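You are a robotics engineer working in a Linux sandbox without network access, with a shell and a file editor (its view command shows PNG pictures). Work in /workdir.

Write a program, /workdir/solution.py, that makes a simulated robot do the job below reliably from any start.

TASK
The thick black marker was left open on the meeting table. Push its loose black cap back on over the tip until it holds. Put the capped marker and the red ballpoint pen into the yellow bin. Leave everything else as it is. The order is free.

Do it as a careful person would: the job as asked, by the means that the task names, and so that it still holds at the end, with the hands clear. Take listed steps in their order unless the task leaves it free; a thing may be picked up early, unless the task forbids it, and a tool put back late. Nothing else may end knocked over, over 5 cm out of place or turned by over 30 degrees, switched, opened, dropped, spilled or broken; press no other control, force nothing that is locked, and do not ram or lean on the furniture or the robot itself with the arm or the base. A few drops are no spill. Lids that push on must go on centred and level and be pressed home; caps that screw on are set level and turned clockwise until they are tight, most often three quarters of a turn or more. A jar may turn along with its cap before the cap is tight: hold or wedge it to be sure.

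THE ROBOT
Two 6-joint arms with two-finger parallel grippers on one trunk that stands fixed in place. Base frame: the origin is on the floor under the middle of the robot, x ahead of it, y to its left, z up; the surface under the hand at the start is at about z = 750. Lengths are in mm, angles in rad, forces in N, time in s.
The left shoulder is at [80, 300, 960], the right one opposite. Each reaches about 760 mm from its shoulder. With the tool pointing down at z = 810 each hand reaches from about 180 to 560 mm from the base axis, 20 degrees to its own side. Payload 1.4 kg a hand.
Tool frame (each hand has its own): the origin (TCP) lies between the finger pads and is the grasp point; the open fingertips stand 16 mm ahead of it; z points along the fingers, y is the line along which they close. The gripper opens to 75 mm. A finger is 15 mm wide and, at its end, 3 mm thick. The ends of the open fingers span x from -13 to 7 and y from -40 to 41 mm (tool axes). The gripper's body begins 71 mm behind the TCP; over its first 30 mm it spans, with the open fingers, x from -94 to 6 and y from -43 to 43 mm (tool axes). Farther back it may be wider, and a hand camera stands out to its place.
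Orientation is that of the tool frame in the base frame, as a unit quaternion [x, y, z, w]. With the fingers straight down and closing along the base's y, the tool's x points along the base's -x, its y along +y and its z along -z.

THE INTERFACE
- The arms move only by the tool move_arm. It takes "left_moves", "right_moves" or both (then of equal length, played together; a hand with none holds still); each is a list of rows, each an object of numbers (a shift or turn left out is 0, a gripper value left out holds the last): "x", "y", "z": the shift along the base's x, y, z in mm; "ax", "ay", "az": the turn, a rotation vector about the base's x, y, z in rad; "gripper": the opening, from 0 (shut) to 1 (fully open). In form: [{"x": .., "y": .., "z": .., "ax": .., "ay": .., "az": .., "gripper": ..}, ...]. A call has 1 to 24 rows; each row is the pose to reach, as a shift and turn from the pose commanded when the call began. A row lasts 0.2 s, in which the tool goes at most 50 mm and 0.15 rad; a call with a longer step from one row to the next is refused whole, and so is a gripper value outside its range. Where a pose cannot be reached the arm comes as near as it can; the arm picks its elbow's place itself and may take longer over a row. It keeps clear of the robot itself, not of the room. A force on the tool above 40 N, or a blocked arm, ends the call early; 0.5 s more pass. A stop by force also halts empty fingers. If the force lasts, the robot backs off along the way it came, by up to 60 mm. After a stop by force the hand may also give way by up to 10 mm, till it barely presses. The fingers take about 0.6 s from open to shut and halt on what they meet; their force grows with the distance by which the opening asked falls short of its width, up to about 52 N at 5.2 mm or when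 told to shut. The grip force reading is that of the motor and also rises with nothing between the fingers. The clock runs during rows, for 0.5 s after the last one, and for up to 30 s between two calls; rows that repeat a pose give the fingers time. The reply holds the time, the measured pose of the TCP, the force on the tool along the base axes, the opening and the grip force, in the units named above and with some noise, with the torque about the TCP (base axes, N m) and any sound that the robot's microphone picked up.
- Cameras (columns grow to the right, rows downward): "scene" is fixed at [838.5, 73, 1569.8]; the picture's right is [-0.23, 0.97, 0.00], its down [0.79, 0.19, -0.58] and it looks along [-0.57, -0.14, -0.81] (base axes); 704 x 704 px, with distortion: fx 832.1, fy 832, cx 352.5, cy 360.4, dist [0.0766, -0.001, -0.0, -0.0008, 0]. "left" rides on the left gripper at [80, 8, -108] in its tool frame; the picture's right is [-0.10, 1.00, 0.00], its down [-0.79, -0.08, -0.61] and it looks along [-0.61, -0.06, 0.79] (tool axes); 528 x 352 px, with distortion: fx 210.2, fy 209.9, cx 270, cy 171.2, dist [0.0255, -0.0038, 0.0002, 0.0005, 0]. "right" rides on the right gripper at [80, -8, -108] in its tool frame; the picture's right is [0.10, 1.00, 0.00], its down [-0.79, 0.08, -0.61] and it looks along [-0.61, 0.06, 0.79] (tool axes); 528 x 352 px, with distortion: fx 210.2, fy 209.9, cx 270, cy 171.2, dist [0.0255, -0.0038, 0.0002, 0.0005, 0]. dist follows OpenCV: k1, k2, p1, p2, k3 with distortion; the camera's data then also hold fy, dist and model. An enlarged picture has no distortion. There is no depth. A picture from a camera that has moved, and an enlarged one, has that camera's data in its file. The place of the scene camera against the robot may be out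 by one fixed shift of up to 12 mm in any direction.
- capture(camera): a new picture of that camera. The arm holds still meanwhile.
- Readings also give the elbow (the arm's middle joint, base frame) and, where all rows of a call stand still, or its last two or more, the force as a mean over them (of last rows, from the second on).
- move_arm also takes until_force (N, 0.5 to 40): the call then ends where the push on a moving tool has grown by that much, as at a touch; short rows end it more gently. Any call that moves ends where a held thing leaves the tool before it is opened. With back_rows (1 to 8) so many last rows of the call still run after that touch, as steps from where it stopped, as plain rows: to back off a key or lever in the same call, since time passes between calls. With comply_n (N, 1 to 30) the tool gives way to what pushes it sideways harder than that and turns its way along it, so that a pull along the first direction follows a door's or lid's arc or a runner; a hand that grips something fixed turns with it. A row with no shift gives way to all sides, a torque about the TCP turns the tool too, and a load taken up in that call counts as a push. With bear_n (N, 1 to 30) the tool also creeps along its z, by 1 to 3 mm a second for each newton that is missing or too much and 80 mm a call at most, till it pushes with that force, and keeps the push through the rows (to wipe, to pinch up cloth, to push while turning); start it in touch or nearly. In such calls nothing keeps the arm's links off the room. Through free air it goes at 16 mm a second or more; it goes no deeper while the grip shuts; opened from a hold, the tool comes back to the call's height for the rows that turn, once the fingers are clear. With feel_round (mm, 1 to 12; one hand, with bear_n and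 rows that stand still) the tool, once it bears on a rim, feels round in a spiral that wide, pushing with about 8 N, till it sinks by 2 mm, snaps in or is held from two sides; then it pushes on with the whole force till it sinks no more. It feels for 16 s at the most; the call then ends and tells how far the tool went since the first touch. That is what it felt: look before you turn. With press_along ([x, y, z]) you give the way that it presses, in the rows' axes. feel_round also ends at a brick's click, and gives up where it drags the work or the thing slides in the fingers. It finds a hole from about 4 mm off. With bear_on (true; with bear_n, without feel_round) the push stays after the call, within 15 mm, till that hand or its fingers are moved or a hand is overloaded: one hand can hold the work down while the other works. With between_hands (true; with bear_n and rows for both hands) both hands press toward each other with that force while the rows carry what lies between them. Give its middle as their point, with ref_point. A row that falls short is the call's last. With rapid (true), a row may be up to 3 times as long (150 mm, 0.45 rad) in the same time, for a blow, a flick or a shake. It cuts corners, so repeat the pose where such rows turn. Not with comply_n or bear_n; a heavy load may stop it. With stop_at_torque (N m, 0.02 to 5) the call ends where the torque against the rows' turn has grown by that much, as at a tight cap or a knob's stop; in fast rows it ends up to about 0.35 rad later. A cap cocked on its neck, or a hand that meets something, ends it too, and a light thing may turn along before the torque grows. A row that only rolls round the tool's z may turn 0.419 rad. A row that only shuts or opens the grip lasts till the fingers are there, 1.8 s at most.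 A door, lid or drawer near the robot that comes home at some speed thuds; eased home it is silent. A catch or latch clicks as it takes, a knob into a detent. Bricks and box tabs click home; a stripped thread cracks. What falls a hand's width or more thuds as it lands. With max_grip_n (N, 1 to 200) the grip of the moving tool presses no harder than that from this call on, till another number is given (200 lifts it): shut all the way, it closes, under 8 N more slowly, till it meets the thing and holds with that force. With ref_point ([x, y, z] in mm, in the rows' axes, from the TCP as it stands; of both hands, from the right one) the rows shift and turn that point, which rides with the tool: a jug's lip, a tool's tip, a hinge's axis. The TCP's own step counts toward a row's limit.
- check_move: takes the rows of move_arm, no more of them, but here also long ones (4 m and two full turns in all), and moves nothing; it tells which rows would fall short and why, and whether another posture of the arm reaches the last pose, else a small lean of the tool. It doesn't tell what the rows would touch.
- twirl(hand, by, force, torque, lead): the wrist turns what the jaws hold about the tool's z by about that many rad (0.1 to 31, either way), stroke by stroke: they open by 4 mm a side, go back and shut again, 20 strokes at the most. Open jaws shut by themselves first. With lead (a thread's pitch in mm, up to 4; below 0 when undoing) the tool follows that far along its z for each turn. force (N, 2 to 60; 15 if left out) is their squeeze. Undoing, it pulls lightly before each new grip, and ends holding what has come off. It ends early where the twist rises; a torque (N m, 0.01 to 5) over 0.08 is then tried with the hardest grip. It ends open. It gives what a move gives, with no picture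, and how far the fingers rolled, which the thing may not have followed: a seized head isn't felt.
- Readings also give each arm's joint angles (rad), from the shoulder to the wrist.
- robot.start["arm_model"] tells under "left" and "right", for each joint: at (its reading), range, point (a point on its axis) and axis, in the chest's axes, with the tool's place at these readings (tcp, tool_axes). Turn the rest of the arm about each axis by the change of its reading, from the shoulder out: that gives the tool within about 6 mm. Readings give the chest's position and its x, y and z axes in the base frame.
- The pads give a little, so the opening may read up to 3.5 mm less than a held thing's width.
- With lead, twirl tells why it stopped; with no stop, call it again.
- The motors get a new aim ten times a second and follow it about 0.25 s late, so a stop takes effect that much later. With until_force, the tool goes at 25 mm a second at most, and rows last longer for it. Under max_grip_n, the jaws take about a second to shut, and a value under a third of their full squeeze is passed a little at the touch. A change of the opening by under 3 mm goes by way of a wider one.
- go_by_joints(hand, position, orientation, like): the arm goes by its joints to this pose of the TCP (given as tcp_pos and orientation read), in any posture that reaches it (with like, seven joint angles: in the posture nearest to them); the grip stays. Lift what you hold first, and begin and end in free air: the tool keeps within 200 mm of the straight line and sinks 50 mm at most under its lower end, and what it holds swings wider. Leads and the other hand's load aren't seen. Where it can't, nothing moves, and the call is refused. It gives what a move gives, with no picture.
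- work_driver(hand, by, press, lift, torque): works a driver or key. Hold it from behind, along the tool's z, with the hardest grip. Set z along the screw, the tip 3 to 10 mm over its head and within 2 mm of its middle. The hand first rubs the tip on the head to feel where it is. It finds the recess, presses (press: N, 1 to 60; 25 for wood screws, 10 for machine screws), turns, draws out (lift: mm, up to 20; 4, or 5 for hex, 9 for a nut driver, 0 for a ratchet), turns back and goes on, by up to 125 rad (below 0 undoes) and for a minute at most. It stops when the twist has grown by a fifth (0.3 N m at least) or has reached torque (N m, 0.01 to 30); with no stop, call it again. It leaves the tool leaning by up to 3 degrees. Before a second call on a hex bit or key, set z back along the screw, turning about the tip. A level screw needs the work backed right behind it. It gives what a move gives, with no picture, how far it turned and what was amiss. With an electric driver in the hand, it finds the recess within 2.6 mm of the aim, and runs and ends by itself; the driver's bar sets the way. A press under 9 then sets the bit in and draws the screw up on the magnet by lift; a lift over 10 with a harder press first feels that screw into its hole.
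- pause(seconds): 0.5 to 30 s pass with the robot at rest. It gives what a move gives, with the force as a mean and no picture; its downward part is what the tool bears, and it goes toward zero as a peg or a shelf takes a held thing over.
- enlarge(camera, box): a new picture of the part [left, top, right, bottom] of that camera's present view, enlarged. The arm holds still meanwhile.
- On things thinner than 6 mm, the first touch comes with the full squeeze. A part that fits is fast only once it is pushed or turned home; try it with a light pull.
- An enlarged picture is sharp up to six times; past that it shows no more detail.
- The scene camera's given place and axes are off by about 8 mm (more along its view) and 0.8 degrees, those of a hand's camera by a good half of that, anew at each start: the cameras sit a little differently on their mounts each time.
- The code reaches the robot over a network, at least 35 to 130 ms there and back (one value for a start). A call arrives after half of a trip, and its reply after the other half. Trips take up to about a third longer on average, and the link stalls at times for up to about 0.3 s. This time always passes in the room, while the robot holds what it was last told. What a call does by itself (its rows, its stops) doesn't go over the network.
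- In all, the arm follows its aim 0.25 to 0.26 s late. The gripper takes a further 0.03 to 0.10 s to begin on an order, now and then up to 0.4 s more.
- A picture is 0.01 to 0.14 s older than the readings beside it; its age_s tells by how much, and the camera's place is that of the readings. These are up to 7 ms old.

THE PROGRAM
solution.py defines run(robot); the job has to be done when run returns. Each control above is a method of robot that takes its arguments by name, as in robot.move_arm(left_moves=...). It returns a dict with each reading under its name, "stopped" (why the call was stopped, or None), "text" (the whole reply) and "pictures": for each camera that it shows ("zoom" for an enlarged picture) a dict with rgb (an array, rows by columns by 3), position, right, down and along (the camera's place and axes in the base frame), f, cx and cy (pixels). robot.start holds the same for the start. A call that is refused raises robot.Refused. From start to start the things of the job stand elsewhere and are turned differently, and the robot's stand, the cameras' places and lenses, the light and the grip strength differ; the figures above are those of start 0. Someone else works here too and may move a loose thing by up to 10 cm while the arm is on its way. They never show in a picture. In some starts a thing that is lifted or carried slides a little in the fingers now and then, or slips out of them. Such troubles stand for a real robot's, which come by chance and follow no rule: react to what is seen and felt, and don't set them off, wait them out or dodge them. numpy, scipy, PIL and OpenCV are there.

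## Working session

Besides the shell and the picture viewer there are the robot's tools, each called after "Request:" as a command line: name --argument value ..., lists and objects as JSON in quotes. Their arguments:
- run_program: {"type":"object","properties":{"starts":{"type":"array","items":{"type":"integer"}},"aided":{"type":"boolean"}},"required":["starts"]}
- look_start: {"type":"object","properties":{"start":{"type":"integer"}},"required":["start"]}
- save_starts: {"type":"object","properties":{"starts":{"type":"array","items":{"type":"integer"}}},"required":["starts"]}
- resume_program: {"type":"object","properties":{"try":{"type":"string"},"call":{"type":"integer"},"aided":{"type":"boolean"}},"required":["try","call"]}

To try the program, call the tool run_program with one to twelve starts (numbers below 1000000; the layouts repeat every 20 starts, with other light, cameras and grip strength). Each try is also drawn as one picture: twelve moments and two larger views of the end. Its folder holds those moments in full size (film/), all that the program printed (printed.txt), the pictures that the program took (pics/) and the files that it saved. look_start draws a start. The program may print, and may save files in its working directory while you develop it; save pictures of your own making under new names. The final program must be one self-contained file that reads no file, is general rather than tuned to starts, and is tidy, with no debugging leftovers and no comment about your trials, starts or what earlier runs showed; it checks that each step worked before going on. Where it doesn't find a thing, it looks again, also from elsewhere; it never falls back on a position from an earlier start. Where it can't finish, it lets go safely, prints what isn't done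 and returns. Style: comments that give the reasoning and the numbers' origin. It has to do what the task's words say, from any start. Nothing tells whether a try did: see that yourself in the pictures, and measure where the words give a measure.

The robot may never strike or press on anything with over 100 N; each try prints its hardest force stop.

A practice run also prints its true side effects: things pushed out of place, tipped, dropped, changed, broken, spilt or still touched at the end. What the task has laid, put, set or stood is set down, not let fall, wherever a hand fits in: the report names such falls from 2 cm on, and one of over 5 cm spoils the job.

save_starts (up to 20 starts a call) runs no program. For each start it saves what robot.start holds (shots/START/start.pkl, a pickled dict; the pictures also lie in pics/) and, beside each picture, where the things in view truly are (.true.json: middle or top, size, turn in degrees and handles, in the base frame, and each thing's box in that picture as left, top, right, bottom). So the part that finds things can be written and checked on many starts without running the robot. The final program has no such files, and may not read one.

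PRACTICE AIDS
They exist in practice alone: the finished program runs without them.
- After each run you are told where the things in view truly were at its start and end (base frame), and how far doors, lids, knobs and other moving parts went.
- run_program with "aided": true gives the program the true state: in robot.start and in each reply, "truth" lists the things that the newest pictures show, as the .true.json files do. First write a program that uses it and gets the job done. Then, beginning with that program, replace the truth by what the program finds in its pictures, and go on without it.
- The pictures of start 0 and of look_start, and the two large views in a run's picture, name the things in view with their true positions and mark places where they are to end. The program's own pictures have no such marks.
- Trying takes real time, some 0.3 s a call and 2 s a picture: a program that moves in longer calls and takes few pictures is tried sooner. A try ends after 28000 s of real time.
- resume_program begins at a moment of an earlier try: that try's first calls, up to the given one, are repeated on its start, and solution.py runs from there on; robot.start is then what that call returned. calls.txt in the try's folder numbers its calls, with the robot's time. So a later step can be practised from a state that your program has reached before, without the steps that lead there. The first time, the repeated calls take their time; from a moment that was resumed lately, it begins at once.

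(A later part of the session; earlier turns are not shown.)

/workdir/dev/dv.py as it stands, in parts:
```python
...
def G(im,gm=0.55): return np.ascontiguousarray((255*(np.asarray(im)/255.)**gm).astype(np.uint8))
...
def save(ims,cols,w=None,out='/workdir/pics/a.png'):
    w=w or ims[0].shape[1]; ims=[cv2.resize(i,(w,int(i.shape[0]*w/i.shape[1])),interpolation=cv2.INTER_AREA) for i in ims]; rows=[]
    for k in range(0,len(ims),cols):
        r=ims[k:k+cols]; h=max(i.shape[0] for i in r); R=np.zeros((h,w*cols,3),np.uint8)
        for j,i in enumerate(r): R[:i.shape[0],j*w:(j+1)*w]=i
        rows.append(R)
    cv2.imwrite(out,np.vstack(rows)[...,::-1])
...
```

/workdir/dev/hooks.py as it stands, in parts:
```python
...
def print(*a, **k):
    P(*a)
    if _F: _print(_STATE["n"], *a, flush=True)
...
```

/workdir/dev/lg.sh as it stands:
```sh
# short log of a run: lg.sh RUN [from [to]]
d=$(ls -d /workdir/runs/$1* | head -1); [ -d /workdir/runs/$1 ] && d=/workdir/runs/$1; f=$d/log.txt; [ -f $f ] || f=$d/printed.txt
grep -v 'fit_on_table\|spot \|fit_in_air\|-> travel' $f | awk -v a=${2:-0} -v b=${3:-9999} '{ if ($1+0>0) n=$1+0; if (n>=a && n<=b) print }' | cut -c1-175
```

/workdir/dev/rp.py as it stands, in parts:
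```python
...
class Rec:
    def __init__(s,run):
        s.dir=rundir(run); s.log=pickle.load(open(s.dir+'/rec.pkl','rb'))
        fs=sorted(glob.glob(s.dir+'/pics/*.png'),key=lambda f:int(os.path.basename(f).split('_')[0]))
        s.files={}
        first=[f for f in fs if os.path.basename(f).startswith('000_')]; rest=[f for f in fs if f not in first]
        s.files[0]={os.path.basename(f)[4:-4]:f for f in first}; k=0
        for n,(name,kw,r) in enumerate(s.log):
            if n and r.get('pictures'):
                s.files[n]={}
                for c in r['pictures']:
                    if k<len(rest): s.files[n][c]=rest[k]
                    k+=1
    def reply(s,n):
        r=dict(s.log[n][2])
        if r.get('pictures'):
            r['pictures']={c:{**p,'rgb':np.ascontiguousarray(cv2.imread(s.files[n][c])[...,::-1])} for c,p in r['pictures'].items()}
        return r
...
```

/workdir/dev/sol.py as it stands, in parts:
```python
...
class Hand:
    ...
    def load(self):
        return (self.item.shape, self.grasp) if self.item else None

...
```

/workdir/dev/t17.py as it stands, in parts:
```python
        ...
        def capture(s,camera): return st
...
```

```bash
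cd /workdir && cat > dev/errs.py <<'EOF'
import re,sys,glob,os,numpy as np
num=r'\[([^\]]*)\]'
def v(s): return np.array([float(x) for x in s.replace(',',' ').split()])
for d in sorted(sum((glob.glob(f'/workdir/runs/{a}*') for a in sys.argv[1:]),[])):
    f=d+'/log.txt' if os.path.exists(d+'/log.txt') else d+'/printed.txt'
    E={'left':[],'right':[]}; T={'left':[],'right':[]}; hand=None
    for l in open(f):
        m=re.search(r'check_grasp (\w+) True.*held '+num+'.*TRUE '+num,l)
        if m: E[m[1]].append(v(m[2])-v(m[3]))
        m=re.search(r'pick \w+ (\w+)',l)
        if m: hand=m[1]
        m=re.search(r'-> track [\d.]* ?'+num+'.*TRUE '+num,l)
        if m: T[hand].append(v(m[1])-v(m[2]))
    out=os.path.basename(d).ljust(14)
    for h in E:
        for nm,D in (('held',E),('trk',T)):
            a=np.array(D[h]).reshape(-1,3)
            if len(a):
                w=a[np.linalg.norm(a,axis=1).argmax()]
                out+=' %s %s %4.0f%4.0f%4.0f |'%(h[0],nm,*w)
    print(out)
EOF
python3 dev/errs.py 010 011; awk '$1>=12 && $1<=24' runs/011_start10/printed.txt | cut -c1-170
```

```text
010_start0     l held   -5  -9  -5 | l trk   -0 -10  -5 | r held   -2   8   5 | r trk    8  15  -6 |
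010_start2     l held   -2  -5  -1 | l trk   -1  -6  -2 | r held    7   6   1 | r trk    2  10  -9 |
010_start5     l held   -1  -0  -4 | l trk   -1   3  -2 | r held    7   5  -8 | r trk   11 -10 -10 |
010_start6     l held    6   5   2 | l trk   -2  -2  -8 | r held   -4  12  -3 | r trk   -1  21  -8 |
011_start1     l held    2   4  -7 | l trk   -3   6  -6 | r held    3   3  -5 | r trk    5   4  -6 |
011_start10    l held    6 -11  10 | l trk    5 -13  -8 | r held   -4  10  -2 | r trk   -3  17  -9 |
011_start11    l held   -1  -1  -7 | l trk   -1  -0  -7 | r held   -2  16  -2 | r trk   -1  23  -6 |
011_start3     l held   -8  -2  -6 | l trk   -5  -7  -4 | r held    8  -1  -7 | r trk    6  -9  -9 |
011_start4     l held   -0  -4  -8 | l trk   -1  -4  -5 | r held   -4  16   7 | r trk    3  15  -3 |
011_start7     l held    0   1  -7 | l trk   -1   2  -8 | r held   -2  15   3 | r trk    2  22  -1 |
011_start8     l held   -8  -3  -6 | l trk   -2  -9  -4 | r held    4  10  -7 | r trk   11  -7  -7 |
011_start9     l held   -4  -6  -3 | l trk   -1 -10  -8 | r held   -2   8  -4 | r trk    0  14  -8 |
 12   24.3   -> travel right [397.6 -294.5 879.0] hd-179 lean0 off 6.4
 14   33.4   -> travel left [406.6 -143.8 824.9] hd17 lean27 off 2.5
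 15   33.4         fit_on_table yellow (0, 0) 0.87/1.00 [536.1 -28.3 756.6] hd-4 el0 v [ 0.5 -0.4  1.6  0.1  0.  -0. ]
 16   33.4         fit_on_table red (-74, 65) 0.46/0.82 [437.6 -156.8 754.1] hd14 el0 v [ 10.8 -19.2   0.   -2.6  -0.1  -0.1]
 16   33.4 recover
 16   33.4 put_away pen
 16   33.4 find pen
 17   33.4         spot red (-74, 65) 0.70/0.67 [411.9 -165.3 755.5] hd17 el0 v [ 2.4 -0.8  0.5 -0.6 -0.1  0.1]
 17   33.4         fit_on_table red (-74, 65) 0.82/0.67 [411.9 -165.4 755.6] hd17 el0 v [-0.  -0.1  0.1  0.  -0.   0.1]
 17   33.4         fit_on_table red (-74, 65) 0.00/1.00 [426.8 -137.6 754.1] hd16 el0 v [0. 0. 0. 0. 0. 0.]
 17   33.4         fit_on_table red (-74, 65) 0.76/0.71 [402.9 -168.3 756.1] hd-162 el0 v [-0.4 -0.3  0.6  0.1 -0.1  0. ]
 17   33.4         fit_on_table red (-74, 65) 0.00/1.00 [418.1 -140.2 754.1] hd-163 el0 v [0. 0. 0. 0. 0. 0.]
 17   33.4   -> confirm True [411.9 -165.4 755.6] hd17 el0 TRUE [424.0, -137.0, 755.0] yaw -70.0 tilt 90
 17   33.4 pick pen right grasp [-37.5 0.0 22.2] hd180 el14 lim 16
 17   33.4 recover
 17   33.4 put_away pen
 17   33.4 find pen
 18   33.4         spot red (-74, 65) 0.69/0.67 [411.8 -165.3 755.6] hd17 el0 v [ 2.3 -0.8  0.6 -0.5 -0.1  0.1]
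 18   33.4         fit_on_table red (-74, 65) 0.81/0.67 [411.8 -165.4 755.7] hd17 el0 v [-0.  -0.1  0.  -0.  -0.   0.1]
 18   33.4         fit_on_table red (-74, 65) 0.80/0.66 [411.8 -165.4 755.7] hd17 el0 v [-0.1  0.   0.1  0.1 -0.   0.1]
 18   33.4         fit_on_table red (-74, 65) 0.75/0.72 [402.8 -168.3 756.3] hd-162 el0 v [-0.4 -0.3  0.7  0.  -0.2  0. ]
 18   33.4         fit_on_table red (-74, 65) 0.75/0.72 [402.8 -168.3 756.3] hd-162 el0 v [-0.4 -0.2  0.7  0.1 -0.1  0. ]
 18   33.4   -> confirm True [411.8 -165.4 755.7] hd17 el0 TRUE [424.0, -137.0, 755.0] yaw -70.0 tilt 90
 18   33.4 pick pen right grasp [-37.5 0.0 22.2] hd180 el14 lim 16
 20   46.8   -> travel left [399.2 301.9 889.4] hd179 lean1 off 4.7
 21   48.4   -> travel right [372.1 -179.2 821.5] hd-162 lean14 off 1.6
 22   48.4         fit_on_table yellow (0, 0) 0.86/1.00 [535.2 -28.2 756.6] hd-4 el0 v [-0.4 -0.4  1.7  0.   0.  -0.1]
 23   48.4         fit_on_table red (-74, 65) 0.68/1.00 [417.0 -140.2 756.5] hd16 el0 v [ 5.3 25.2  0.8 -0.9  0.6 -1.2]
 23   48.4 recover
 23   48.4 put_away pen
 23   48.4 find pen
 24   48.4         spot red (-74, 65) 0.86/1.00 [416.2 -139.3 754.9] hd-163 el0 v [ 3.2  0.7 -0.1 -1.2 -0.1  0.3]
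 24   48.4         fit_on_table red (-74, 65) 0.88/1.00 [416.2 -139.3 754.9] hd-163 el0 v [ 0.  -0.  -0.  -0.1 -0.1  0.3]
 24   48.4         fit_on_table red (-74, 65) 0.00/1.00 [411.8 -165.4 755.7] hd17 el0 v [0. 0. 0. 0. 0. 0.]
 24   48.4         fit_on_table red (-74, 65) 0.90/1.00 [424.9 -136.9 755.4] hd16 el0 v [ 0.2 -0.2  0.4  0.2 -0.   0.1]
 24   48.4         fit_on_table red (-74, 65) 0.00/1.00 [403.2 -168.1 755.7] hd-162 el0 v [0. 0. 0. 0. 0. 0.]
 24   48.4   -> confirm True [424.9 -136.9 755.4] hd16 el0 TRUE [424.0, -137.0, 755.0] yaw -70.0 tilt 90
 24   48.4 pick pen left grasp [12.7 -0.0 21.9] hd0 el28 lim 99
```

```bash
cd /workdir && bash dev/lg.sh 011_start3 0 200 | grep -v "let_go\|grip" | cut -c1-150
```

```text
  0    0.0 find_bin
  1    0.0 overlook [ 625. -104.  811.] 190.0
  3    5.5   -> find_bin [616.8 -100.9 749.9] hd6 el0 TRUE [617.0, -105.0, 805.0] yaw 4.0 tilt 0
  3    5.5 put_away pen
  3    5.5 find pen
  6   10.7 overlook [ 419. -237.  755.]
  9   15.1   -> confirm True [418.1 -233.9 753.7] hd22 el0 TRUE [424.0, -237.0, 755.0] yaw -70.0 tilt 90
  9   15.1 pick pen right grasp [-37.5 0.0 22.2] hd180 el14 lim 12
 12   21.6   -> track 0.90 [424.7 -234.7 752.0] hd22 el0 TRUE [424.0, -237.0, 755.0] yaw -70.0 tilt 90
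 15   24.4   -> track 0.89 [423.1 -236.4 752.9] hd22 el0 TRUE [424.0, -237.0, 755.0] yaw -70.0 tilt 90
 17   27.9   -> touch_down [386.4 -251.4 765.0] hd-156 lean15 vs goal [2.  1.3 0.3] F [0.6, -0.5, 5.0]
 20   30.9   -> check_grasp right True grasp [-33.2 -1.0 23.8] hd179 el17 held [415.3 -237.9 792.3] hd24 el-3 TRUE [416.0, -237.0, 797.0] yaw 121.0 ti
 20   30.9 put_away pen
 20   30.9    place_in_bin right [6.8 21.1 14.8] hd-13 el-3 room 8.7
 20   30.9 lay_down right .
 23   36.2   -> check_grasp right True grasp [-33.5 -1.2 24.3] hd179 el17 held [386.9 -243.1 818.5] hd20 el1 TRUE [387.0, -244.0, 824.0] yaw 70.0 tilt
 25   41.6   -> touch_down [343.0 -249.8 765.6] hd-160 lean17 vs goal [ 0.5  2.  -2.3] F [-1.4, -1.3, 6.5]
 27   44.6 put_away pen
 27   44.6 find pen
 28   44.6   -> confirm True [382.2 -234.3 750.9] hd19 el0 TRUE [381.0, -236.0, 755.0] yaw -74.0 tilt 90
 28   44.6 pick pen right grasp [-37.5 0.0 22.2] hd180 el14 lim 13
 31   47.2   -> track 0.91 [382.7 -234.0 749.4] hd19 el0 TRUE [381.0, -236.0, 755.0] yaw -74.0 tilt 90
 34   49.9   -> track 0.91 [382.8 -234.3 749.5] hd19 el0 TRUE [381.0, -236.0, 755.0] yaw -74.0 tilt 90
 36   53.2   -> touch_down [343.9 -247.8 764.9] hd-160 lean15 vs goal [0.7 0.4 3.6] F [0.0, 0.7, 5.8]
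 39   56.2   -> check_grasp right True grasp [-34.3 -1.2 26.3] hd179 el16 held [377.0 -235.4 792.4] hd19 el-2 TRUE [376.0, -237.0, 799.0] yaw -76.0 ti
 39   56.2 put_away pen
 39   56.2    place_in_bin right [7.5 27.4 15.6] hd-13 el-3 room 11.2
 42   61.4   -> check_grasp right True grasp [-34.6 -1.0 26.7] hd179 el16 held [589.0 -114.4 908.7] hd-7 el-2 TRUE [586.0, -115.0, 915.0] yaw -111.0 t
 48   71.0   -> touch_down [588.5 -70.2 773.7] hd168 lean22 vs goal [ 4.9  2.  -4.5] F [-0.3, -0.7, 1.4]
 50   74.7 put_away pen
 50   74.7 find pen
 51   74.7   -> confirm False [628.8 -70.7 761.0] hd-5 el0 TRUE [625.0, -72.0, 761.0] yaw -99.0 tilt 90
 51   74.7 overlook [629. -71. 750.]
 54   78.9   -> confirm True [620.8 -68.0 760.5] hd-6 el0 TRUE [625.0, -72.0, 761.0] yaw -99.0 tilt 90
 54   78.9 put_cap_on
 54   78.9 find marker
 57   84.2 overlook [363. 107. 759.]
 60   88.2   -> confirm True [371.2 97.2 753.5] hd-63 el0 TRUE [369.0, 102.0, 758.0] yaw -97.0 tilt 90
 60   88.2 pick marker left grasp [-2.0 0.0 7.6] hd180 el0 lim 99
 63   94.4   -> track 0.86 [367.2 95.5 754.4] hd-63 el0 TRUE [369.0, 102.0, 758.0] yaw -97.0 tilt 90
 66   97.0   -> track 0.84 [366.4 95.8 754.6] hd-62 el0 TRUE [369.0, 102.0, 758.0] yaw -97.0 tilt 90
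 68  100.4   -> touch_down [367.9 96.1 766.7] hd116 lean0 vs goal [ 2.4 -1.5  4.5] F [-1.0, 1.8, 4.8]
 71  103.5   -> check_grasp left True grasp [1.4 -0.0 11.3] hd-179 el-1 held [362.8 102.7 792.2] hd-63 el0 TRUE [366.0, 109.0, 796.0] yaw 38.0 tilt 91
 71  103.5 lay_down left .
 74  107.0   -> check_grasp left True grasp [1.4 -0.1 11.3] hd-179 el-1 held [352.2 116.2 825.2] hd-119 el1 TRUE [356.0, 121.0, 828.0] yaw -53.0 tilt 
 76  111.0   -> touch_down [349.8 117.6 768.0] hd60 lean1 vs goal [ 0.6 -0.9 -1.7] F [-0.9, 0.1, 5.7]
 78  114.5 put_cap_on
 78  114.5 find marker
 79  114.5   -> confirm True [337.7 127.9 756.9] hd-120 el0 TRUE [342.0, 133.0, 759.0] yaw -32.0 tilt 90
 79  114.5 pick marker left grasp [-15.6 -0.0 4.3] hd0 el22 lim 99
 83  122.8   -> track 0.95 [340.5 132.6 752.9] hd-120 el0 TRUE [342.0, 133.0, 759.0] yaw -32.0 tilt 90
 85  124.6   -> track 0.92 [340.6 131.5 752.8] hd-120 el0 TRUE [342.0, 133.0, 759.0] yaw -32.0 tilt 90
 87  128.0   -> touch_down [334.9 120.3 766.4] hd-120 lean22 vs goal [ 0.9 -0.2  3.8] F [-3.2, 1.9, 5.5]
 90  131.0   -> check_grasp left True grasp [-16.8 -0.3 7.2] hd0 el24 held [337.3 132.1 794.6] hd-120 el-1 TRUE [339.0, 134.0, 800.0] yaw -32.0 tilt 8
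 90  131.0 put_cap_on
 90  131.0 find cap
 93  134.4 overlook [345. -97. 771.]
 96  137.2   -> confirm True [347.3 -100.7 768.8] hd0 el-90 TRUE [351.0, -100.0, 771.0] yaw -90.0 tilt 0
 96  137.2 pick cap right grasp [0.0 0.0 13.5] hd0 el70 lim 99
 99  140.3   -> track 0.98 [357.7 -108.0 761.3] hd0 el-90 TRUE [351.0, -100.0, 771.0] yaw -90.0 tilt 0
101  142.1   -> track 0.99 [357.5 -109.4 762.4] hd0 el-90 TRUE [351.0, -100.0, 771.0] yaw -90.0 tilt 0
104  145.1   -> track 0.96 [354.9 -107.9 763.9] hd0 el-90 TRUE [351.0, -100.0, 771.0] yaw -90.0 tilt 0
Setback: the fingers did not close on the cap.
108  149.8 recover
110  152.4 put_cap_on
110  152.4 find cap
111  152.4   -> confirm False [354.9 -107.9 763.9] hd0 el-90 TRUE [254.0, 245.0, 758.0] yaw 148.0 tilt 90
111  152.4 overlook [ 355. -108.  750.]
113  153.8 overlook [646.  18. 759.]
119  166.1 overlook [709.  20. 771.]
119  166.1 overlook [502. 218. 759.]
121  168.4 overlook [ 350. -200.  750.]
124  171.9 overlook [ 260. -100.  750.]
126  173.8 overlook [350.   0. 750.]
128  175.7 overlook [ 520. -260.  750.]
130  180.3 overlook [ 769. -196.  759.]
130  180.3 overlook [260. 100. 750.]
132  184.6 overlook [560.   0. 750.]
134  189.7 overlook [ 620. -101.  745.]
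137  191.4   -> confirm True [592.0 -59.6 776.9] hd0 el-90 TRUE [254.0, 245.0, 758.0] yaw 148.0 tilt 90
Setback: no hand can get at the cap.
137  191.4 recover
137  191.4 put_cap_on
137  191.4 find cap
137  191.4 overlook [592. -60. 750.]
141  206.4 overlook [ 702. -194.  765.]
144  208.3   -> confirm False [592.0 -59.6 776.9] hd0 el-90 TRUE [254.0, 245.0, 758.0] yaw 148.0 tilt 90
147  213.8 overlook [709.  20. 771.]
147  213.8 overlook [502. 218. 759.]
149  216.1 overlook [ 620. -101.  745.]
152  222.9 overlook [560.   0. 750.]
156  236.4 overlook [ 520. -260.  750.]
158  241.0 overlook [ 770. -195.  759.]
158  241.0 overlook [350.   0. 750.]
160  244.4 overlook [242. 241. 759.]
164  252.2   -> confirm True [251.3 247.2 759.8] hd60 el0 TRUE [254.0, 245.0, 758.0] yaw 148.0 tilt 90
164  252.2 lay_down left
168  259.5   -> check_grasp left True grasp [-16.8 -0.3 7.1] hd0 el24 held [379.8 239.5 818.6] hd-140 el-1 TRUE [382.0, 239.0, 825.0] yaw -52.0 tilt 9
170  263.5   -> touch_down [370.6 230.8 767.2] hd-140 lean24 vs goal [ 0.3 -1.6 -4.6] F [-2.3, -0.5, 4.0]
172  266.9 pick cap left grasp [-2.6 -0.0 9.2] hd180 el-28 lim 99
175  268.7   -> track 0.77 [251.0 247.6 751.3] hd58 el0 TRUE [254.0, 245.0, 758.0] yaw 148.0 tilt 90
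177  270.7   -> track 0.74 [249.0 247.2 751.8] hd59 el0 TRUE [254.0, 245.0, 758.0] yaw 148.0 tilt 90
179  274.2   -> touch_down [250.7 249.3 765.5] hd-120 lean28 vs goal [0.6 0.4 4.4] F [-1.0, 0.0, 6.3]
182  277.2   -> check_grasp left True grasp [-4.5 -2.2 13.3] hd179 el-29 held [247.1 246.0 796.7] hd60 el0 TRUE [249.0, 245.0, 803.0] yaw 147.0 tilt 9
182  277.2 lay_down left .
186  285.9   -> check_grasp left True grasp [-3.9 -2.2 12.1] hd179 el-29 held [323.8 -43.1 819.1] hd-139 el0 TRUE [332.0, -39.0, 819.0] yaw -53.0 tilt
189  290.8   -> touch_down [319.2 -42.9 772.1] hd39 lean30 vs goal [-0.1  0.4  0.6] F [-2.1, 4.4, 4.1]
191  293.8 put_cap_on
191  293.8 find marker
191  293.8 overlook [380. 238. 750.]
194  296.9   -> confirm True [378.8 234.4 754.4] hd-140 el0 TRUE [383.0, 238.0, 759.0] yaw -52.0 tilt 90
194  296.9 pick marker left grasp [-15.6 -0.0 4.3] hd0 el22 lim 99
197  302.8   -> track 0.93 [379.8 239.3 751.3] hd-140 el0 TRUE [383.0, 238.0, 759.0] yaw -52.0 tilt 90
199  304.6   -> track 0.91 [380.0 238.1 751.3] hd-140 el0 TRUE [383.0, 238.0, 759.0] yaw -52.0 tilt 90
```

```bash
cd /workdir/dev && python3 - <<'EOF'
from rp import *
r=Rec('011_start3')
for n in range(101,112):
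    name,kw,o=r.log[n]
    rows=kw.get('right_moves')
    print(n,name,o.get('time'),o.get('right_tcp_pos'),o.get('right_finger_gap'),o.get('right_gripper_force'),o.get('right_contact_force'),[ {k:round(v,2) for k,v in x.items()} for x in rows[-1:]] if rows else '', [l for l in o['text'].splitlines() if 'heard' in l], [(t['centre'],t['yaw'],t['tilt']) for t in o.get('truth',[]) if t['name']=='marker cap'])
EOF
python3 rp.py 011_start3 99 101 104 111 137 175 cols=3 w=600 >/dev/null
```

```text
101 enlarge None None None None None  [] [([351.0, -100.0, 771.0], -90.0, 0)]
102 move_arm 144.1 [355.2, -105.5, 777.8] 43.9 0.2 [-0.2, -0.3, 1.5] [{'x': 1.02, 'y': -2.24, 'z': -31.98, 'ax': 0.01, 'ay': 0.01, 'az': 0.0}] [] [([351.0, -100.0, 771.0], -90.0, 0)]
103 move_arm 145.1 [354.4, -106.1, 774.8] 43.9 0.0 [-0.2, 0.6, 1.6] [{'x': -0.98, 'y': -0.64, 'z': -2.68, 'ax': -0.0, 'ay': 0.0, 'az': 0.0}] [] [([351.0, -100.0, 771.0], -90.0, 0)]
104 enlarge None None None None None  [] [([351.0, -100.0, 771.0], -90.0, 0)]
105 move_arm 146.2 [352.3, -106.2, 774.0] 43.9 0.0 [2.0, 0.4, 1.2] [{'x': -2.79, 'y': 1.5, 'z': 1.76, 'ax': 0.0, 'ay': 0.0, 'az': 0.0}] [] [([351.0, -100.0, 771.0], -90.0, 0)]
106 move_arm 147.2 [351.2, -106.0, 774.0] 43.9 0.1 [1.2, -0.1, 0.2] [{'x': -0.69, 'y': 1.6, 'z': 2.56, 'ax': 0.0, 'ay': -0.0, 'az': -0.0}] [] [([351.0, -100.0, 771.0], -90.0, 0)]
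107 move_arm 148.2 [349.0, -106.3, 774.0] 43.9 0.1 [0.8, -0.3, -1.8] [{'x': 0.41, 'y': 1.4, 'z': 2.56, 'ax': 0.0, 'ay': -0.0, 'az': -0.0}] [] [([351.0, -100.0, 771.0], -90.0, 0)]
108 move_arm 149.8 [350.4, -105.6, 775.4] 0.0 37.9 [1.2, 0.8, -0.8] [{'gripper': 0.0}] [] [([267.0, 234.0, 761.0], -34.0, 89)]
109 move_arm 151.0 [350.1, -105.1, 775.3] 30.1 0.1 [2.0, 1.1, -1.8] [{'gripper': 0.4}] [] [([254.0, 245.0, 758.0], 148.0, 90)]
110 move_arm 152.4 [348.2, -106.4, 817.0] 30.1 0.1 [-1.8, -2.4, -0.9] [{'x': 0.0, 'y': 0.0, 'z': 44.7, 'ax': 0.0, 'ay': 0.0, 'az': 0.0}] [] [([254.0, 245.0, 758.0], 148.0, 90)]
111 enlarge None None None None None  [] [([254.0, 245.0, 758.0], 148.0, 90)]
```

View /workdir/pics/a.png

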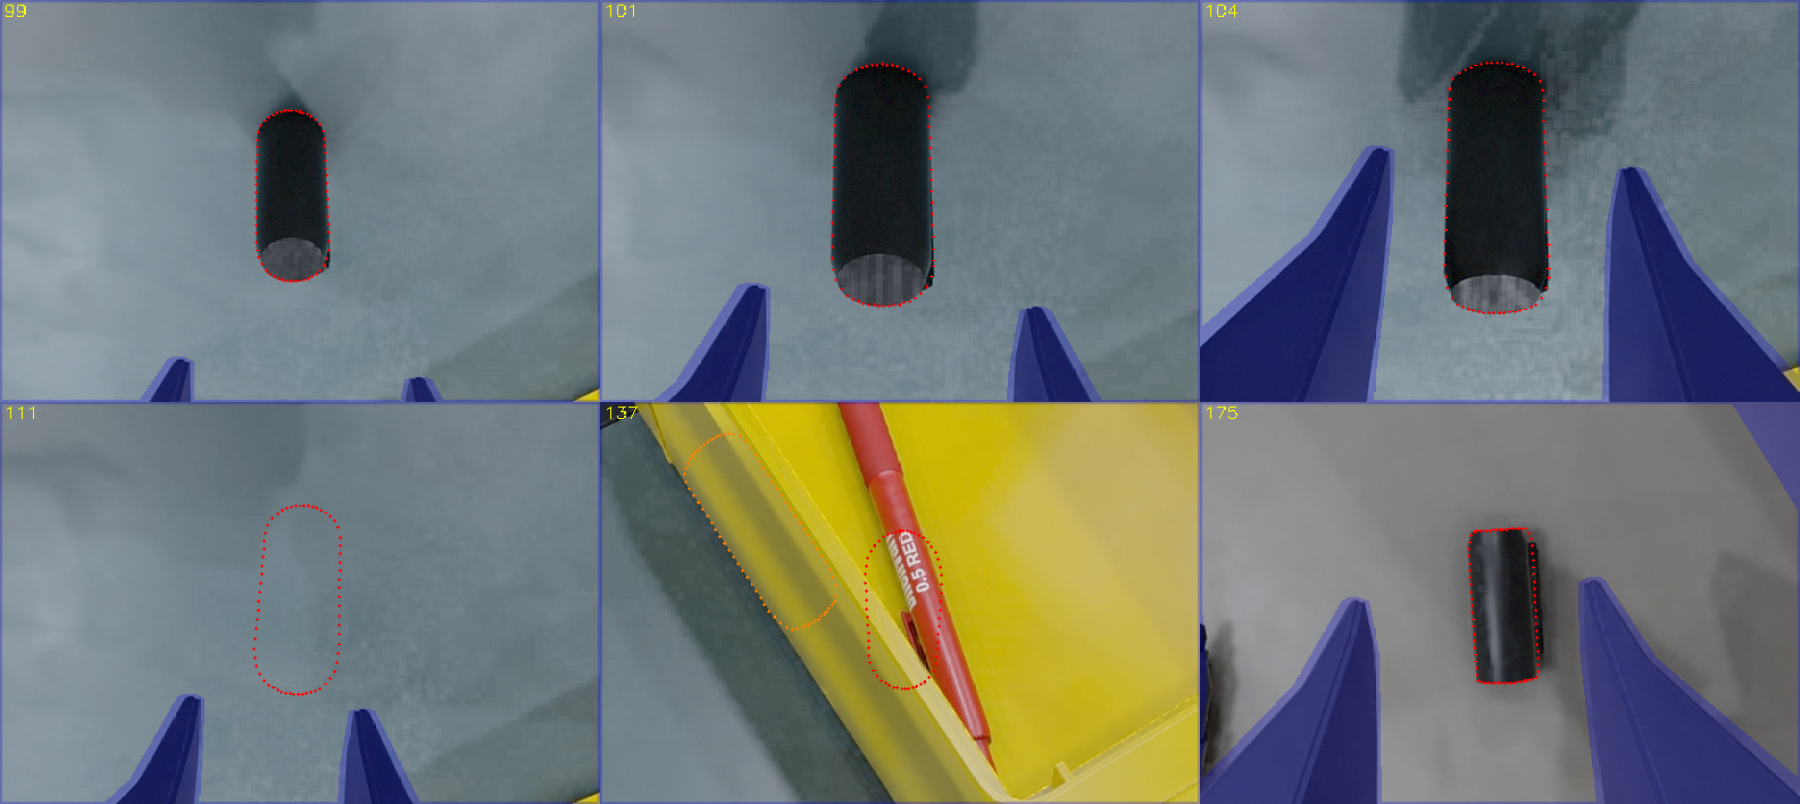

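```bash
cd /workdir/dev && python3 - <<'EOF'
from rp import *
import dv,re
ims=[]
for run in ['011_start1','011_start4','011_start7','011_start8','011_start9','011_start11']:
    r=Rec(run)
    ns=[int(l.split()[0]) for l in open(r.dir+'/printed.txt') if '-> measure' in l]
    print(run,ns,[l.strip()[:110] for l in open(r.dir+'/printed.txt') if 'grip right' in l or ('check_grasp right' in l and 'el6' in l)][2:4])
    n=ns[1]-1
    p=list(r.reply(n)['pictures'].values())[0]
    ims.append(dv.G(p['rgb']))
dv.save(ims,3,600)
EOF
```

```text
011_start1 [110, 115, 120] ['98  136.5   -> grip right 17.0', '100  138.3   -> check_grasp right True grasp [0.6 0.4 12.0] hd-1 el66 held [350.6 -50.7 809.6] hd-127 el-85 TR']
011_start4 [99, 104, 109, 114, 119] ['87  120.5   -> grip right 16.8', '89  122.3   -> check_grasp right True grasp [3.0 0.2 12.1] hd0 el67 held [346.7 -41.5 812.7] hd-135 el-86 TRUE']
011_start7 [103, 107, 112, 117, 122, 127] ['91  120.2   -> grip right 18.3', '135  170.1   -> grip right 44.4']
011_start8 [111, 116, 120, 125] ['99  137.9   -> grip right 15.2', '101  139.7   -> check_grasp right True grasp [2.1 0.4 11.4] hd0 el61 held [355.7 -52.5 814.8] hd145 el-81 TRUE']
011_start9 [130, 135, 140] ['118  151.7   -> grip right 18.8', '120  153.5   -> check_grasp right True grasp [-1.2 2.5 11.3] hd-1 el64 held [296.1 -41.6 820.7] hd-101 el-83 T']
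011_start11 [103, 108, 113, 118] ['90  116.1   -> grip right 19.2', '92  117.9   -> check_grasp right True grasp [-1.0 2.2 13.0] hd-1 el66 held [295.9 -84.7 822.0] hd-97 el-86 TRU']
```

View /workdir/pics/a.png

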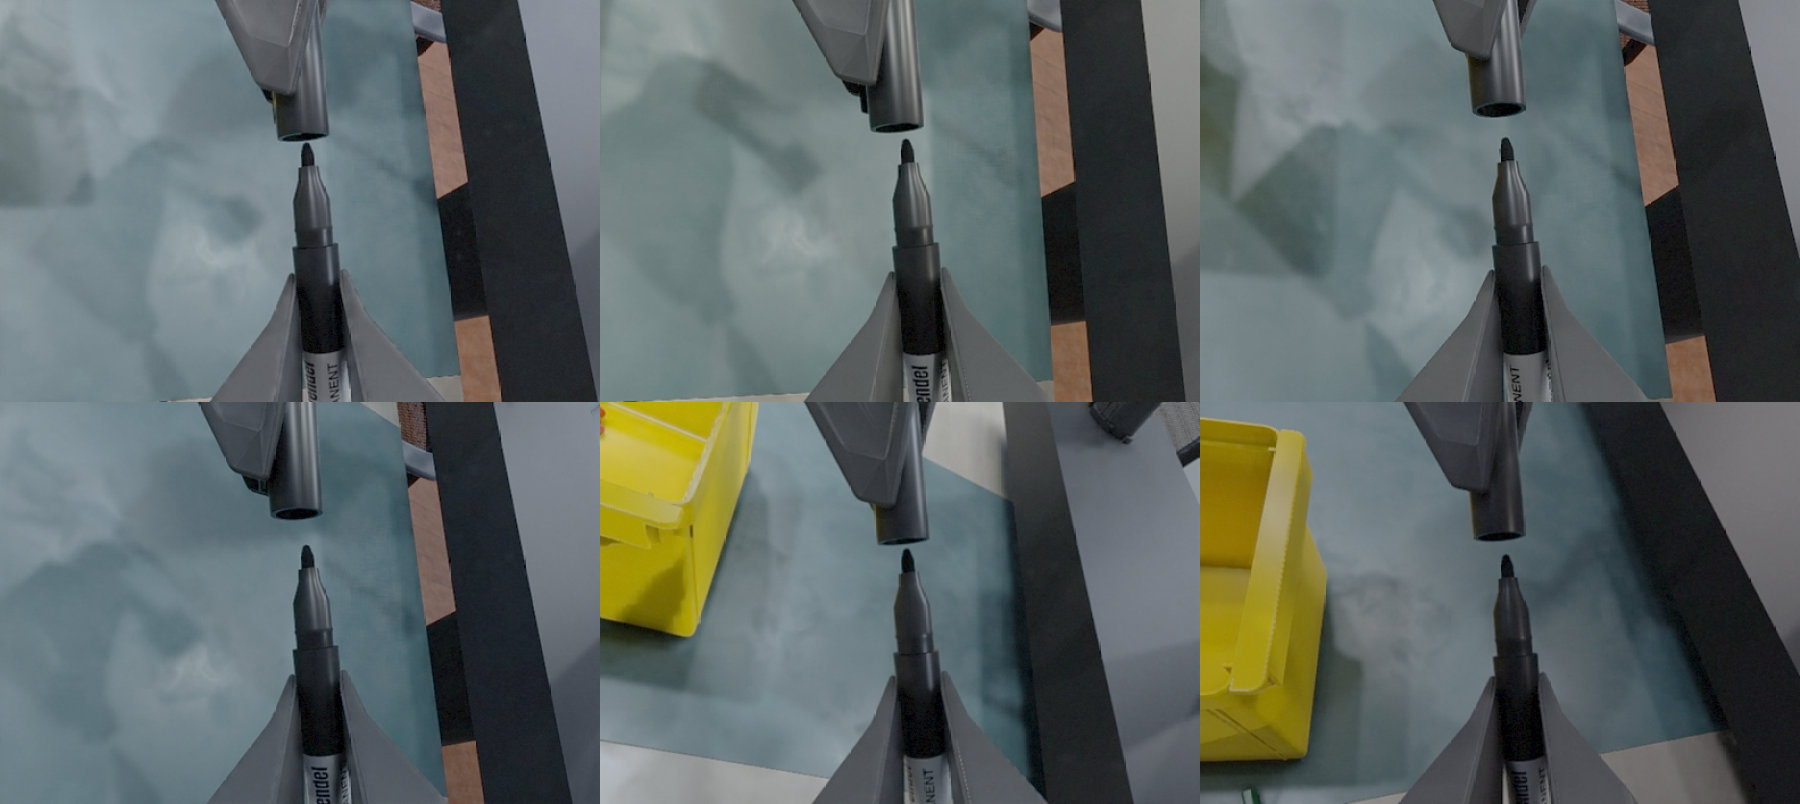

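```bash
cd /workdir && grep -n "travel right" runs/011_start3/printed.txt | sed -n 8,14p | cut -c1-120; cat runs/011_start3/calls.txt | sed -n 104,111p | cut -c1-160; cat > solution.py <<'EOF'
def run(robot):
    def show(tag, o):
        print(tag, o.get('right_finger_gap'), o.get('right_gripper_force'), o.get('right_tcp_pos'), o.get('stopped'), [(t['centre'], t['yaw'], t['tilt']) for t in o.get('truth', []) if t['name'] == 'marker cap'])
    for g in (24, 20, 17, 14, 11, 0):
        o = robot.move_arm(right_moves=[{'gripper': g / 75}] * 2); show(g, o)
        robot.enlarge(camera='right', box=[190, 110, 340, 210])
EOF
```

```text
95: 52   78.9   -> travel right [597.3 -189.2 933.1] hd76 lean29 off 11.2
106: 55   84.2   -> travel right [397.2 -301.5 877.8] hd178 lean1 off 6.6
172: 94  137.2   -> travel right [343.5 -98.7 881.4] hd-179 lean12 off 3.0
187: 97  140.3   -> travel right [343.8 -96.3 842.5] hd134 lean20 off 6.1
204:112  153.8   -> travel right [350.3 -102.6 860.6] hd134 lean12 off 3.9
209:114  156.2   -> travel right [400.2 -301.4 892.3] hd179 lean0 off 8.8
227:123  171.9   -> travel right [345.7 -201.6 858.5] hd-179 lean10 off 3.8
104 145.2 s enlarge
105 146.2 s move_arm
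106 147.2 s move_arm
107 148.2 s move_arm
108 149.8 s move_arm
109 151.0 s move_arm
110 152.4 s move_arm
111 152.5 s enlarge
```

Request:
resume_program --try "011_start3" --call 107 --aided true

```text
start 3: the program ran to its end; ended at 155 s after 12 calls; force stops 0; side effects: black marker is still touched; black marker/cap is still touched; picture: runs/012_start3/film.png
truly, at the start (base frame, mm): permanent marker middle [369.0, 102.0, 758.0], turned -97.0 degrees; parts bin middle [617.0, -105.0, 805.0], turned 4.0 degrees; ballpoint pen middle [424.0, -237.0, 755.0], turned -70.0 degrees; red pen button middle [358.0, -262.0, 755.0], slid to -0.0 (shut 0.0, open 5.0); pencil middle [510.0, 169.0, 754.0], turned -85.0 degrees; marker cap middle [351.0, -100.0, 771.0], turned -90.0 degrees; ballpoint pen middle [620.0, 595.0, 755.0], turned 169.0 degrees; cable box lid middle [756.0, -100.0, 748.0], turned to -0.0 degrees (shut 0.0, open 105.0)
truly, at the end (base frame, mm): permanent marker middle [416.0, 300.0, 889.0], turned -101.0 degrees; parts bin middle [616.0, -108.0, 805.0], turned 5.0 degrees; ballpoint pen middle [625.0, -72.0, 761.0], turned -99.0 degrees; marker cap middle [350.0, -103.0, 771.0], turned -116.0 degrees; pencil middle [510.0, 169.0, 754.0], turned -85.0 degrees; ballpoint pen middle [620.0, 595.0, 755.0], turned 169.0 degrees; cable box lid middle [756.0, -100.0, 748.0], turned to -0.0 degrees (shut 0.0, open 105.0)
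truly, parts that move: red pen button slides from 0 (shut) to 5 (open) mm: -0 at the start, -0 to -0 on the way, -0 at the end; cable box lid turns from 0 (shut) to 105 (open) degrees: -0 at the start, -0 to -0 on the way, -0 at the end
24 23.6 0.0 [349.0, -106.0, 774.1] None [([350.0, -101.0, 771.0], -93.0, 0)]
20 19.7 0.0 [349.1, -106.1, 774.1] None [([349.0, -102.0, 771.0], -94.0, 0)]
17 16.5 0.0 [349.1, -106.1, 774.2] None [([350.0, -103.0, 771.0], -113.0, 1)]
14 15.9 23.4 [349.1, -106.1, 774.2] None [([350.0, -103.0, 771.0], -116.0, 2)]
11 15.5 53.7 [349.1, -106.0, 774.2] None [([350.0, -103.0, 771.0], -116.0, 2)]
0 15.5 54.1 [349.1, -106.0, 774.3] None [([350.0, -103.0, 771.0], -116.0, 2)]
```

```bash
cd /workdir && cat > solution.py <<'EOF'
def run(robot):
    def show(tag, o):
        print(tag, o['time'], o.get('right_finger_gap'), o.get('right_gripper_force'), o.get('right_tcp_pos'), o.get('stopped'), [(t['centre'], t['yaw'], t['tilt']) for t in o.get('truth', []) if t['name'] == 'marker cap'])
    show('soft', robot.move_arm(right_moves=[{'gripper': 0}] * 2, max_grip_n=5))
    robot.enlarge(camera='right', box=[190, 110, 340, 210])
    show('p', robot.pause(seconds=0.5))
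    show('firm', robot.move_arm(right_moves=[{'gripper': 0}] * 2, max_grip_n=30))
    robot.enlarge(camera='right', box=[190, 110, 340, 210])
    show('p', robot.pause(seconds=0.5))
    show('hard', robot.move_arm(right_moves=[{'gripper': 0}] * 2, max_grip_n=200))
    show('p', robot.pause(seconds=0.5))
EOF
```

```text
(no output)
```

Request:
resume_program --try "011_start3" --call 107 --aided true

```text
start 3: the program ran to its end; ended at 157 s after 8 calls; force stops 0; side effects: black marker is still touched; black marker/cap is still touched; picture: runs/013_start3/film.png
truly, at the start (base frame, mm): permanent marker middle [369.0, 102.0, 758.0], turned -97.0 degrees; parts bin middle [617.0, -105.0, 805.0], turned 4.0 degrees; ballpoint pen middle [424.0, -237.0, 755.0], turned -70.0 degrees; red pen button middle [358.0, -262.0, 755.0], slid to -0.0 (shut 0.0, open 5.0); pencil middle [510.0, 169.0, 754.0], turned -85.0 degrees; marker cap middle [351.0, -100.0, 771.0], turned -90.0 degrees; ballpoint pen middle [620.0, 595.0, 755.0], turned 169.0 degrees; cable box lid middle [756.0, -100.0, 748.0], turned to -0.0 degrees (shut 0.0, open 105.0)
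truly, at the end (base frame, mm): permanent marker middle [416.0, 300.0, 889.0], turned -101.0 degrees; parts bin middle [616.0, -108.0, 805.0], turned 5.0 degrees; ballpoint pen middle [625.0, -72.0, 761.0], turned -99.0 degrees; marker cap middle [350.0, -102.0, 771.0], turned -107.0 degrees; pencil middle [510.0, 169.0, 754.0], turned -85.0 degrees; ballpoint pen middle [620.0, 595.0, 755.0], turned 169.0 degrees; cable box lid middle [756.0, -100.0, 748.0], turned to -0.0 degrees (shut 0.0, open 105.0); white pen button middle [738.0, 555.0, 755.0], slid to -0.0 (shut 0.0, open 5.0)
truly, parts that move: red pen button slides from 0 (shut) to 5 (open) mm: -0 at the start, -0 to -0 on the way, -0 at the end; cable box lid turns from 0 (shut) to 105 (open) degrees: -0 at the start, -0 to -0 on the way, -0 at the end; white pen button slides from 0 (shut) to 5 (open) mm: -0 at the start, -0 to -0 on the way, -0 at the end
soft 151.9 16.9 6.6 [349.0, -105.9, 774.2] None [([350.0, -103.0, 771.0], -105.0, 0)]
p 153.1 16.9 6.5 [349.0, -105.9, 774.3] None [([350.0, -103.0, 771.0], -106.0, 0)]
firm 154.1 16.3 28.7 [349.0, -105.9, 774.3] None [([350.0, -103.0, 771.0], -106.0, 1)]
p 155.3 16.3 28.7 [349.0, -105.8, 774.3] None [([350.0, -102.0, 771.0], -106.0, 1)]
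hard 156.3 16.2 54.2 [349.0, -105.8, 774.4] None [([350.0, -102.0, 771.0], -107.0, 1)]
p 157.4 16.2 53.9 [349.0, -105.8, 774.4] None [([350.0, -102.0, 771.0], -107.0, 1)]
```

```bash
cd /workdir && cat > solution.py <<'EOF'
def run(robot):
    def show(tag, o):
        print(tag, o['time'], o.get('right_finger_gap'), o.get('right_gripper_force'), o.get('right_tcp_pos'), o.get('stopped'), [(t['centre'], t['yaw'], t['tilt']) for t in o.get('truth', []) if t['name'] == 'marker cap'])
    show('hard', robot.move_arm(right_moves=[{'gripper': 0}] * 2))
    robot.capture(camera='scene')
    show('p', robot.pause(seconds=0.5))
EOF
```

```text
(no output)
```

Request:
resume_program --try "011_start3" --call 107 --aided true

```text
start 3: the program ran to its end; ended at 151 s after 3 calls; force stops 0; side effects: black marker is still touched; picture: runs/014_start3/film.png
truly, at the start (base frame, mm): permanent marker middle [369.0, 102.0, 758.0], turned -97.0 degrees; parts bin middle [617.0, -105.0, 805.0], turned 4.0 degrees; ballpoint pen middle [424.0, -237.0, 755.0], turned -70.0 degrees; red pen button middle [358.0, -262.0, 755.0], slid to -0.0 (shut 0.0, open 5.0); pencil middle [510.0, 169.0, 754.0], turned -85.0 degrees; marker cap middle [351.0, -100.0, 771.0], turned -90.0 degrees; ballpoint pen middle [620.0, 595.0, 755.0], turned 169.0 degrees; cable box lid middle [756.0, -100.0, 748.0], turned to -0.0 degrees (shut 0.0, open 105.0)
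truly, at the end (base frame, mm): permanent marker middle [416.0, 300.0, 889.0], turned -101.0 degrees; parts bin middle [616.0, -108.0, 805.0], turned 5.0 degrees; ballpoint pen middle [625.0, -72.0, 761.0], turned -99.0 degrees; pencil middle [510.0, 169.0, 754.0], turned -85.0 degrees; ballpoint pen middle [620.0, 595.0, 755.0], turned 169.0 degrees; cable box lid middle [756.0, -100.0, 748.0], turned to -0.0 degrees (shut 0.0, open 105.0); white pen button middle [738.0, 555.0, 755.0], slid to -0.0 (shut 0.0, open 5.0)
truly, parts that move: red pen button slides from 0 (shut) to 5 (open) mm: -0 at the start, -0 to -0 on the way, -0 at the end; cable box lid turns from 0 (shut) to 105 (open) degrees: -0 at the start, -0 to -0 on the way, -0 at the end; white pen button slides from 0 (shut) to 5 (open) mm: -0 at the start, -0 to -0 on the way, -0 at the end
hard 149.8 0.0 38.3 [350.1, -105.7, 775.2] None [([267.0, 234.0, 761.0], -34.0, 89)]
p 151.0 0.0 38.1 [350.1, -105.7, 775.2] None [([254.0, 245.0, 758.0], 148.0, 90)]
```

```bash
cd /workdir && cat dev/t10.py | head -30; echo ------; cat dev/t11.py; python3 - <<'EOF'
import json,glob
for i in range(20):
    f=glob.glob(f'/workdir/shots/{i}/**/*scene*.true.json',recursive=True)[0]
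    T=json.load(open(f)); T=T if isinstance(T,list) else T.get('things',T)
    print(i,[(t['centre'][:2],t['yaw']) for t in T if t['name'] in('parts bin','marker cap')])
EOF
```

```text
from dv import *
import time
class R: pass
def rig(i):
    r=R(); r.start=pickle.load(open(f'../shots/{i}/start.pkl','rb')); g=Rig(r); th={}
    for c in('scene','left','right'):
        for t in json.load(open(f'../shots/{i}/pics/000_{c}.true.json'))['things']:
            if t['centre'][1]<500: th[t['name']]=t
    g.bin=resting(BIN,*th['parts bin']['centre'][:2],rad(th['parts bin']['yaw']))
    return g,th
if __name__=='__main__':
  none=(np.zeros((0,3)),np.zeros(0))
  for i in range(20):
    g,th=rig(i); m=th['permanent marker']['centre']; c=th['marker cap']['centre']; out=[]
    for h in g.hands:
        for lean in (15,20,25):
            Rm=hand_over(rad(-66),rad(lean)); T=Pose(np.array(m)+15*level(rad(-66))+Z*10,Rm)
            out.append('%4d/%4d'%(g.room(h,T,45,low=True,other=none),100*h.arm.solve(T)[1]))
        out.append('|')
    for h in g.hands:
        for lean in (0,-15,-25):
            hs=rad(np.arange(145,216,5.)); T=Pose(np.array(c)+Z*13,hand_over(hs,rad(lean)+0*hs)); r=g.room(h,T,45,low=True,other=none)
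            out.append('%3d@%3d'%(r.max(),np.degrees(hs[r.argmax()])))
        out.append('|')
    print(i,m[:2],' '.join(out))
------
from t10 import *
def desc(T):
    z=T.R[:,2]; return '%s hd%4d lean%3d'%(T.p.round().astype(int),np.degrees(heading_of(T.R[:,0])),np.degrees(np.arccos(-z[2])))
for i in range(20):
    g,th=rig(i); L,Rr=g.hands; t0=time.time()
    pen=Item('pen',PEN); mk=Item('marker',MARKER); cap=Item('cap',CAP); cd=Item('cd',CAPPED)
    pen.pose=resting(PEN,*th['ballpoint pen']['centre'][:2],rad(19.5)); mk.pose=resting(MARKER,*th['permanent marker']['centre'][:2],rad(-66)); cap.pose=resting(CAP,*th['marker cap']['centre'][:2],0,True)
    ops=binning_options(g,pen,[]); o=best_option(g,pen,ops); print(i,'bin',g.bin.p[:2],int(np.degrees(heading_of(g.bin.axis))),'pen',end=' ')
    if o: 
        P,r=place_in_bin(g,o.hand,pen,o.grasp,[]); print(o.hand.name,desc(pen.pose*o.grasp.inverse()),'%d lim %d'%(option_room(g,pen,o,pen.pose)[0],o.limit),'place',g.bin.inverse()(P.p).round(),desc(P*o.grasp.inverse()),int(r),end=' ')
    print('%.1fs'%(time.time()-t0))
    o=best_option(g,cap,joining_options(cap,Rr)); print('    cap',desc(cap.pose*o.grasp.inverse()),'%d'%option_room(g,cap,o,cap.pose)[0],end=' ')
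    o2=best_option(g,mk,any_options(mk,g.hands)); print('mk',o2.hand.name,desc(mk.pose*o2.grasp.inverse()),end=' ')
    L.item,L.grasp,L.gap,L.pose=mk,o2.grasp,16,mk.pose*o2.grasp.inverse(); P=place_on_table(g,L,np.array([cap.pose.p,th['pencil']['centre']]),joining_options(mk,L)); print('stage',P.p.round(),int(np.degrees(heading_of(P.axis))),end=' ')
    if i in(0,2,7,9,10,16):
        L.item,L.grasp,L.gap=mk,lying_grasp(MARKER,14,0,rad(22)),16; Rr.item,Rr.grasp,Rr.gap=cap,o.grasp,17; t0=time.time()
        F,a,b=meeting_pose(g,L,Rr,[]); print('\n    meet',F.p,F.axis.round(2),desc(a),desc(b),'%.1fs'%(time.time()-t0),L.arm.solve(a)[0].round(1),Rr.arm.solve(b)[0].round(1),end='')
    print()
0 [([564.0, 4.0], -98.0), ([351.0, -50.0], -90.0)]
1 [([601.0, -35.0], 9.0), ([351.0, -50.0], -90.0)]
2 [([567.0, -110.0], 88.0), ([301.0, -100.0], -90.0)]
3 [([617.0, -105.0], 4.0), ([351.0, -100.0], -90.0)]
4 [([591.0, -94.0], -93.0), ([351.0, -50.0], -90.0)]
5 [([631.0, -134.0], 83.0), ([351.0, -50.0], -90.0)]
6 [([581.0, -41.0], 103.0), ([301.0, 0.0], -90.0)]
7 [([542.0, -11.0], 0.0), ([351.0, -50.0], -90.0)]
8 [([620.0, -154.0], 108.0), ([351.0, -50.0], -90.0)]
9 [([489.0, -22.0], -87.0), ([301.0, -50.0], -90.0)]
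10 [([557.0, -6.0], -4.0), ([351.0, 0.0], -90.0)]
11 [([532.0, -18.0], -9.0), ([301.0, -100.0], -90.0)]
12 [([579.0, -124.0], 74.0), ([301.0, -50.0], -90.0)]
13 [([588.0, -139.0], -93.0), ([301.0, -100.0], -90.0)]
14 [([564.0, -99.0], 6.0), ([301.0, -100.0], -90.0)]
15 [([546.0, -59.0], 23.0), ([301.0, -100.0], -90.0)]
16 [([576.0, -56.0], -85.0), ([401.0, -100.0], -90.0)]
17 [([509.0, 26.0], -174.0), ([301.0, 0.0], -90.0)]
18 [([558.0, -50.0], 8.0), ([301.0, -100.0], -90.0)]
19 [([492.0, 53.0], -86.0), ([301.0, 0.0], -90.0)]
```

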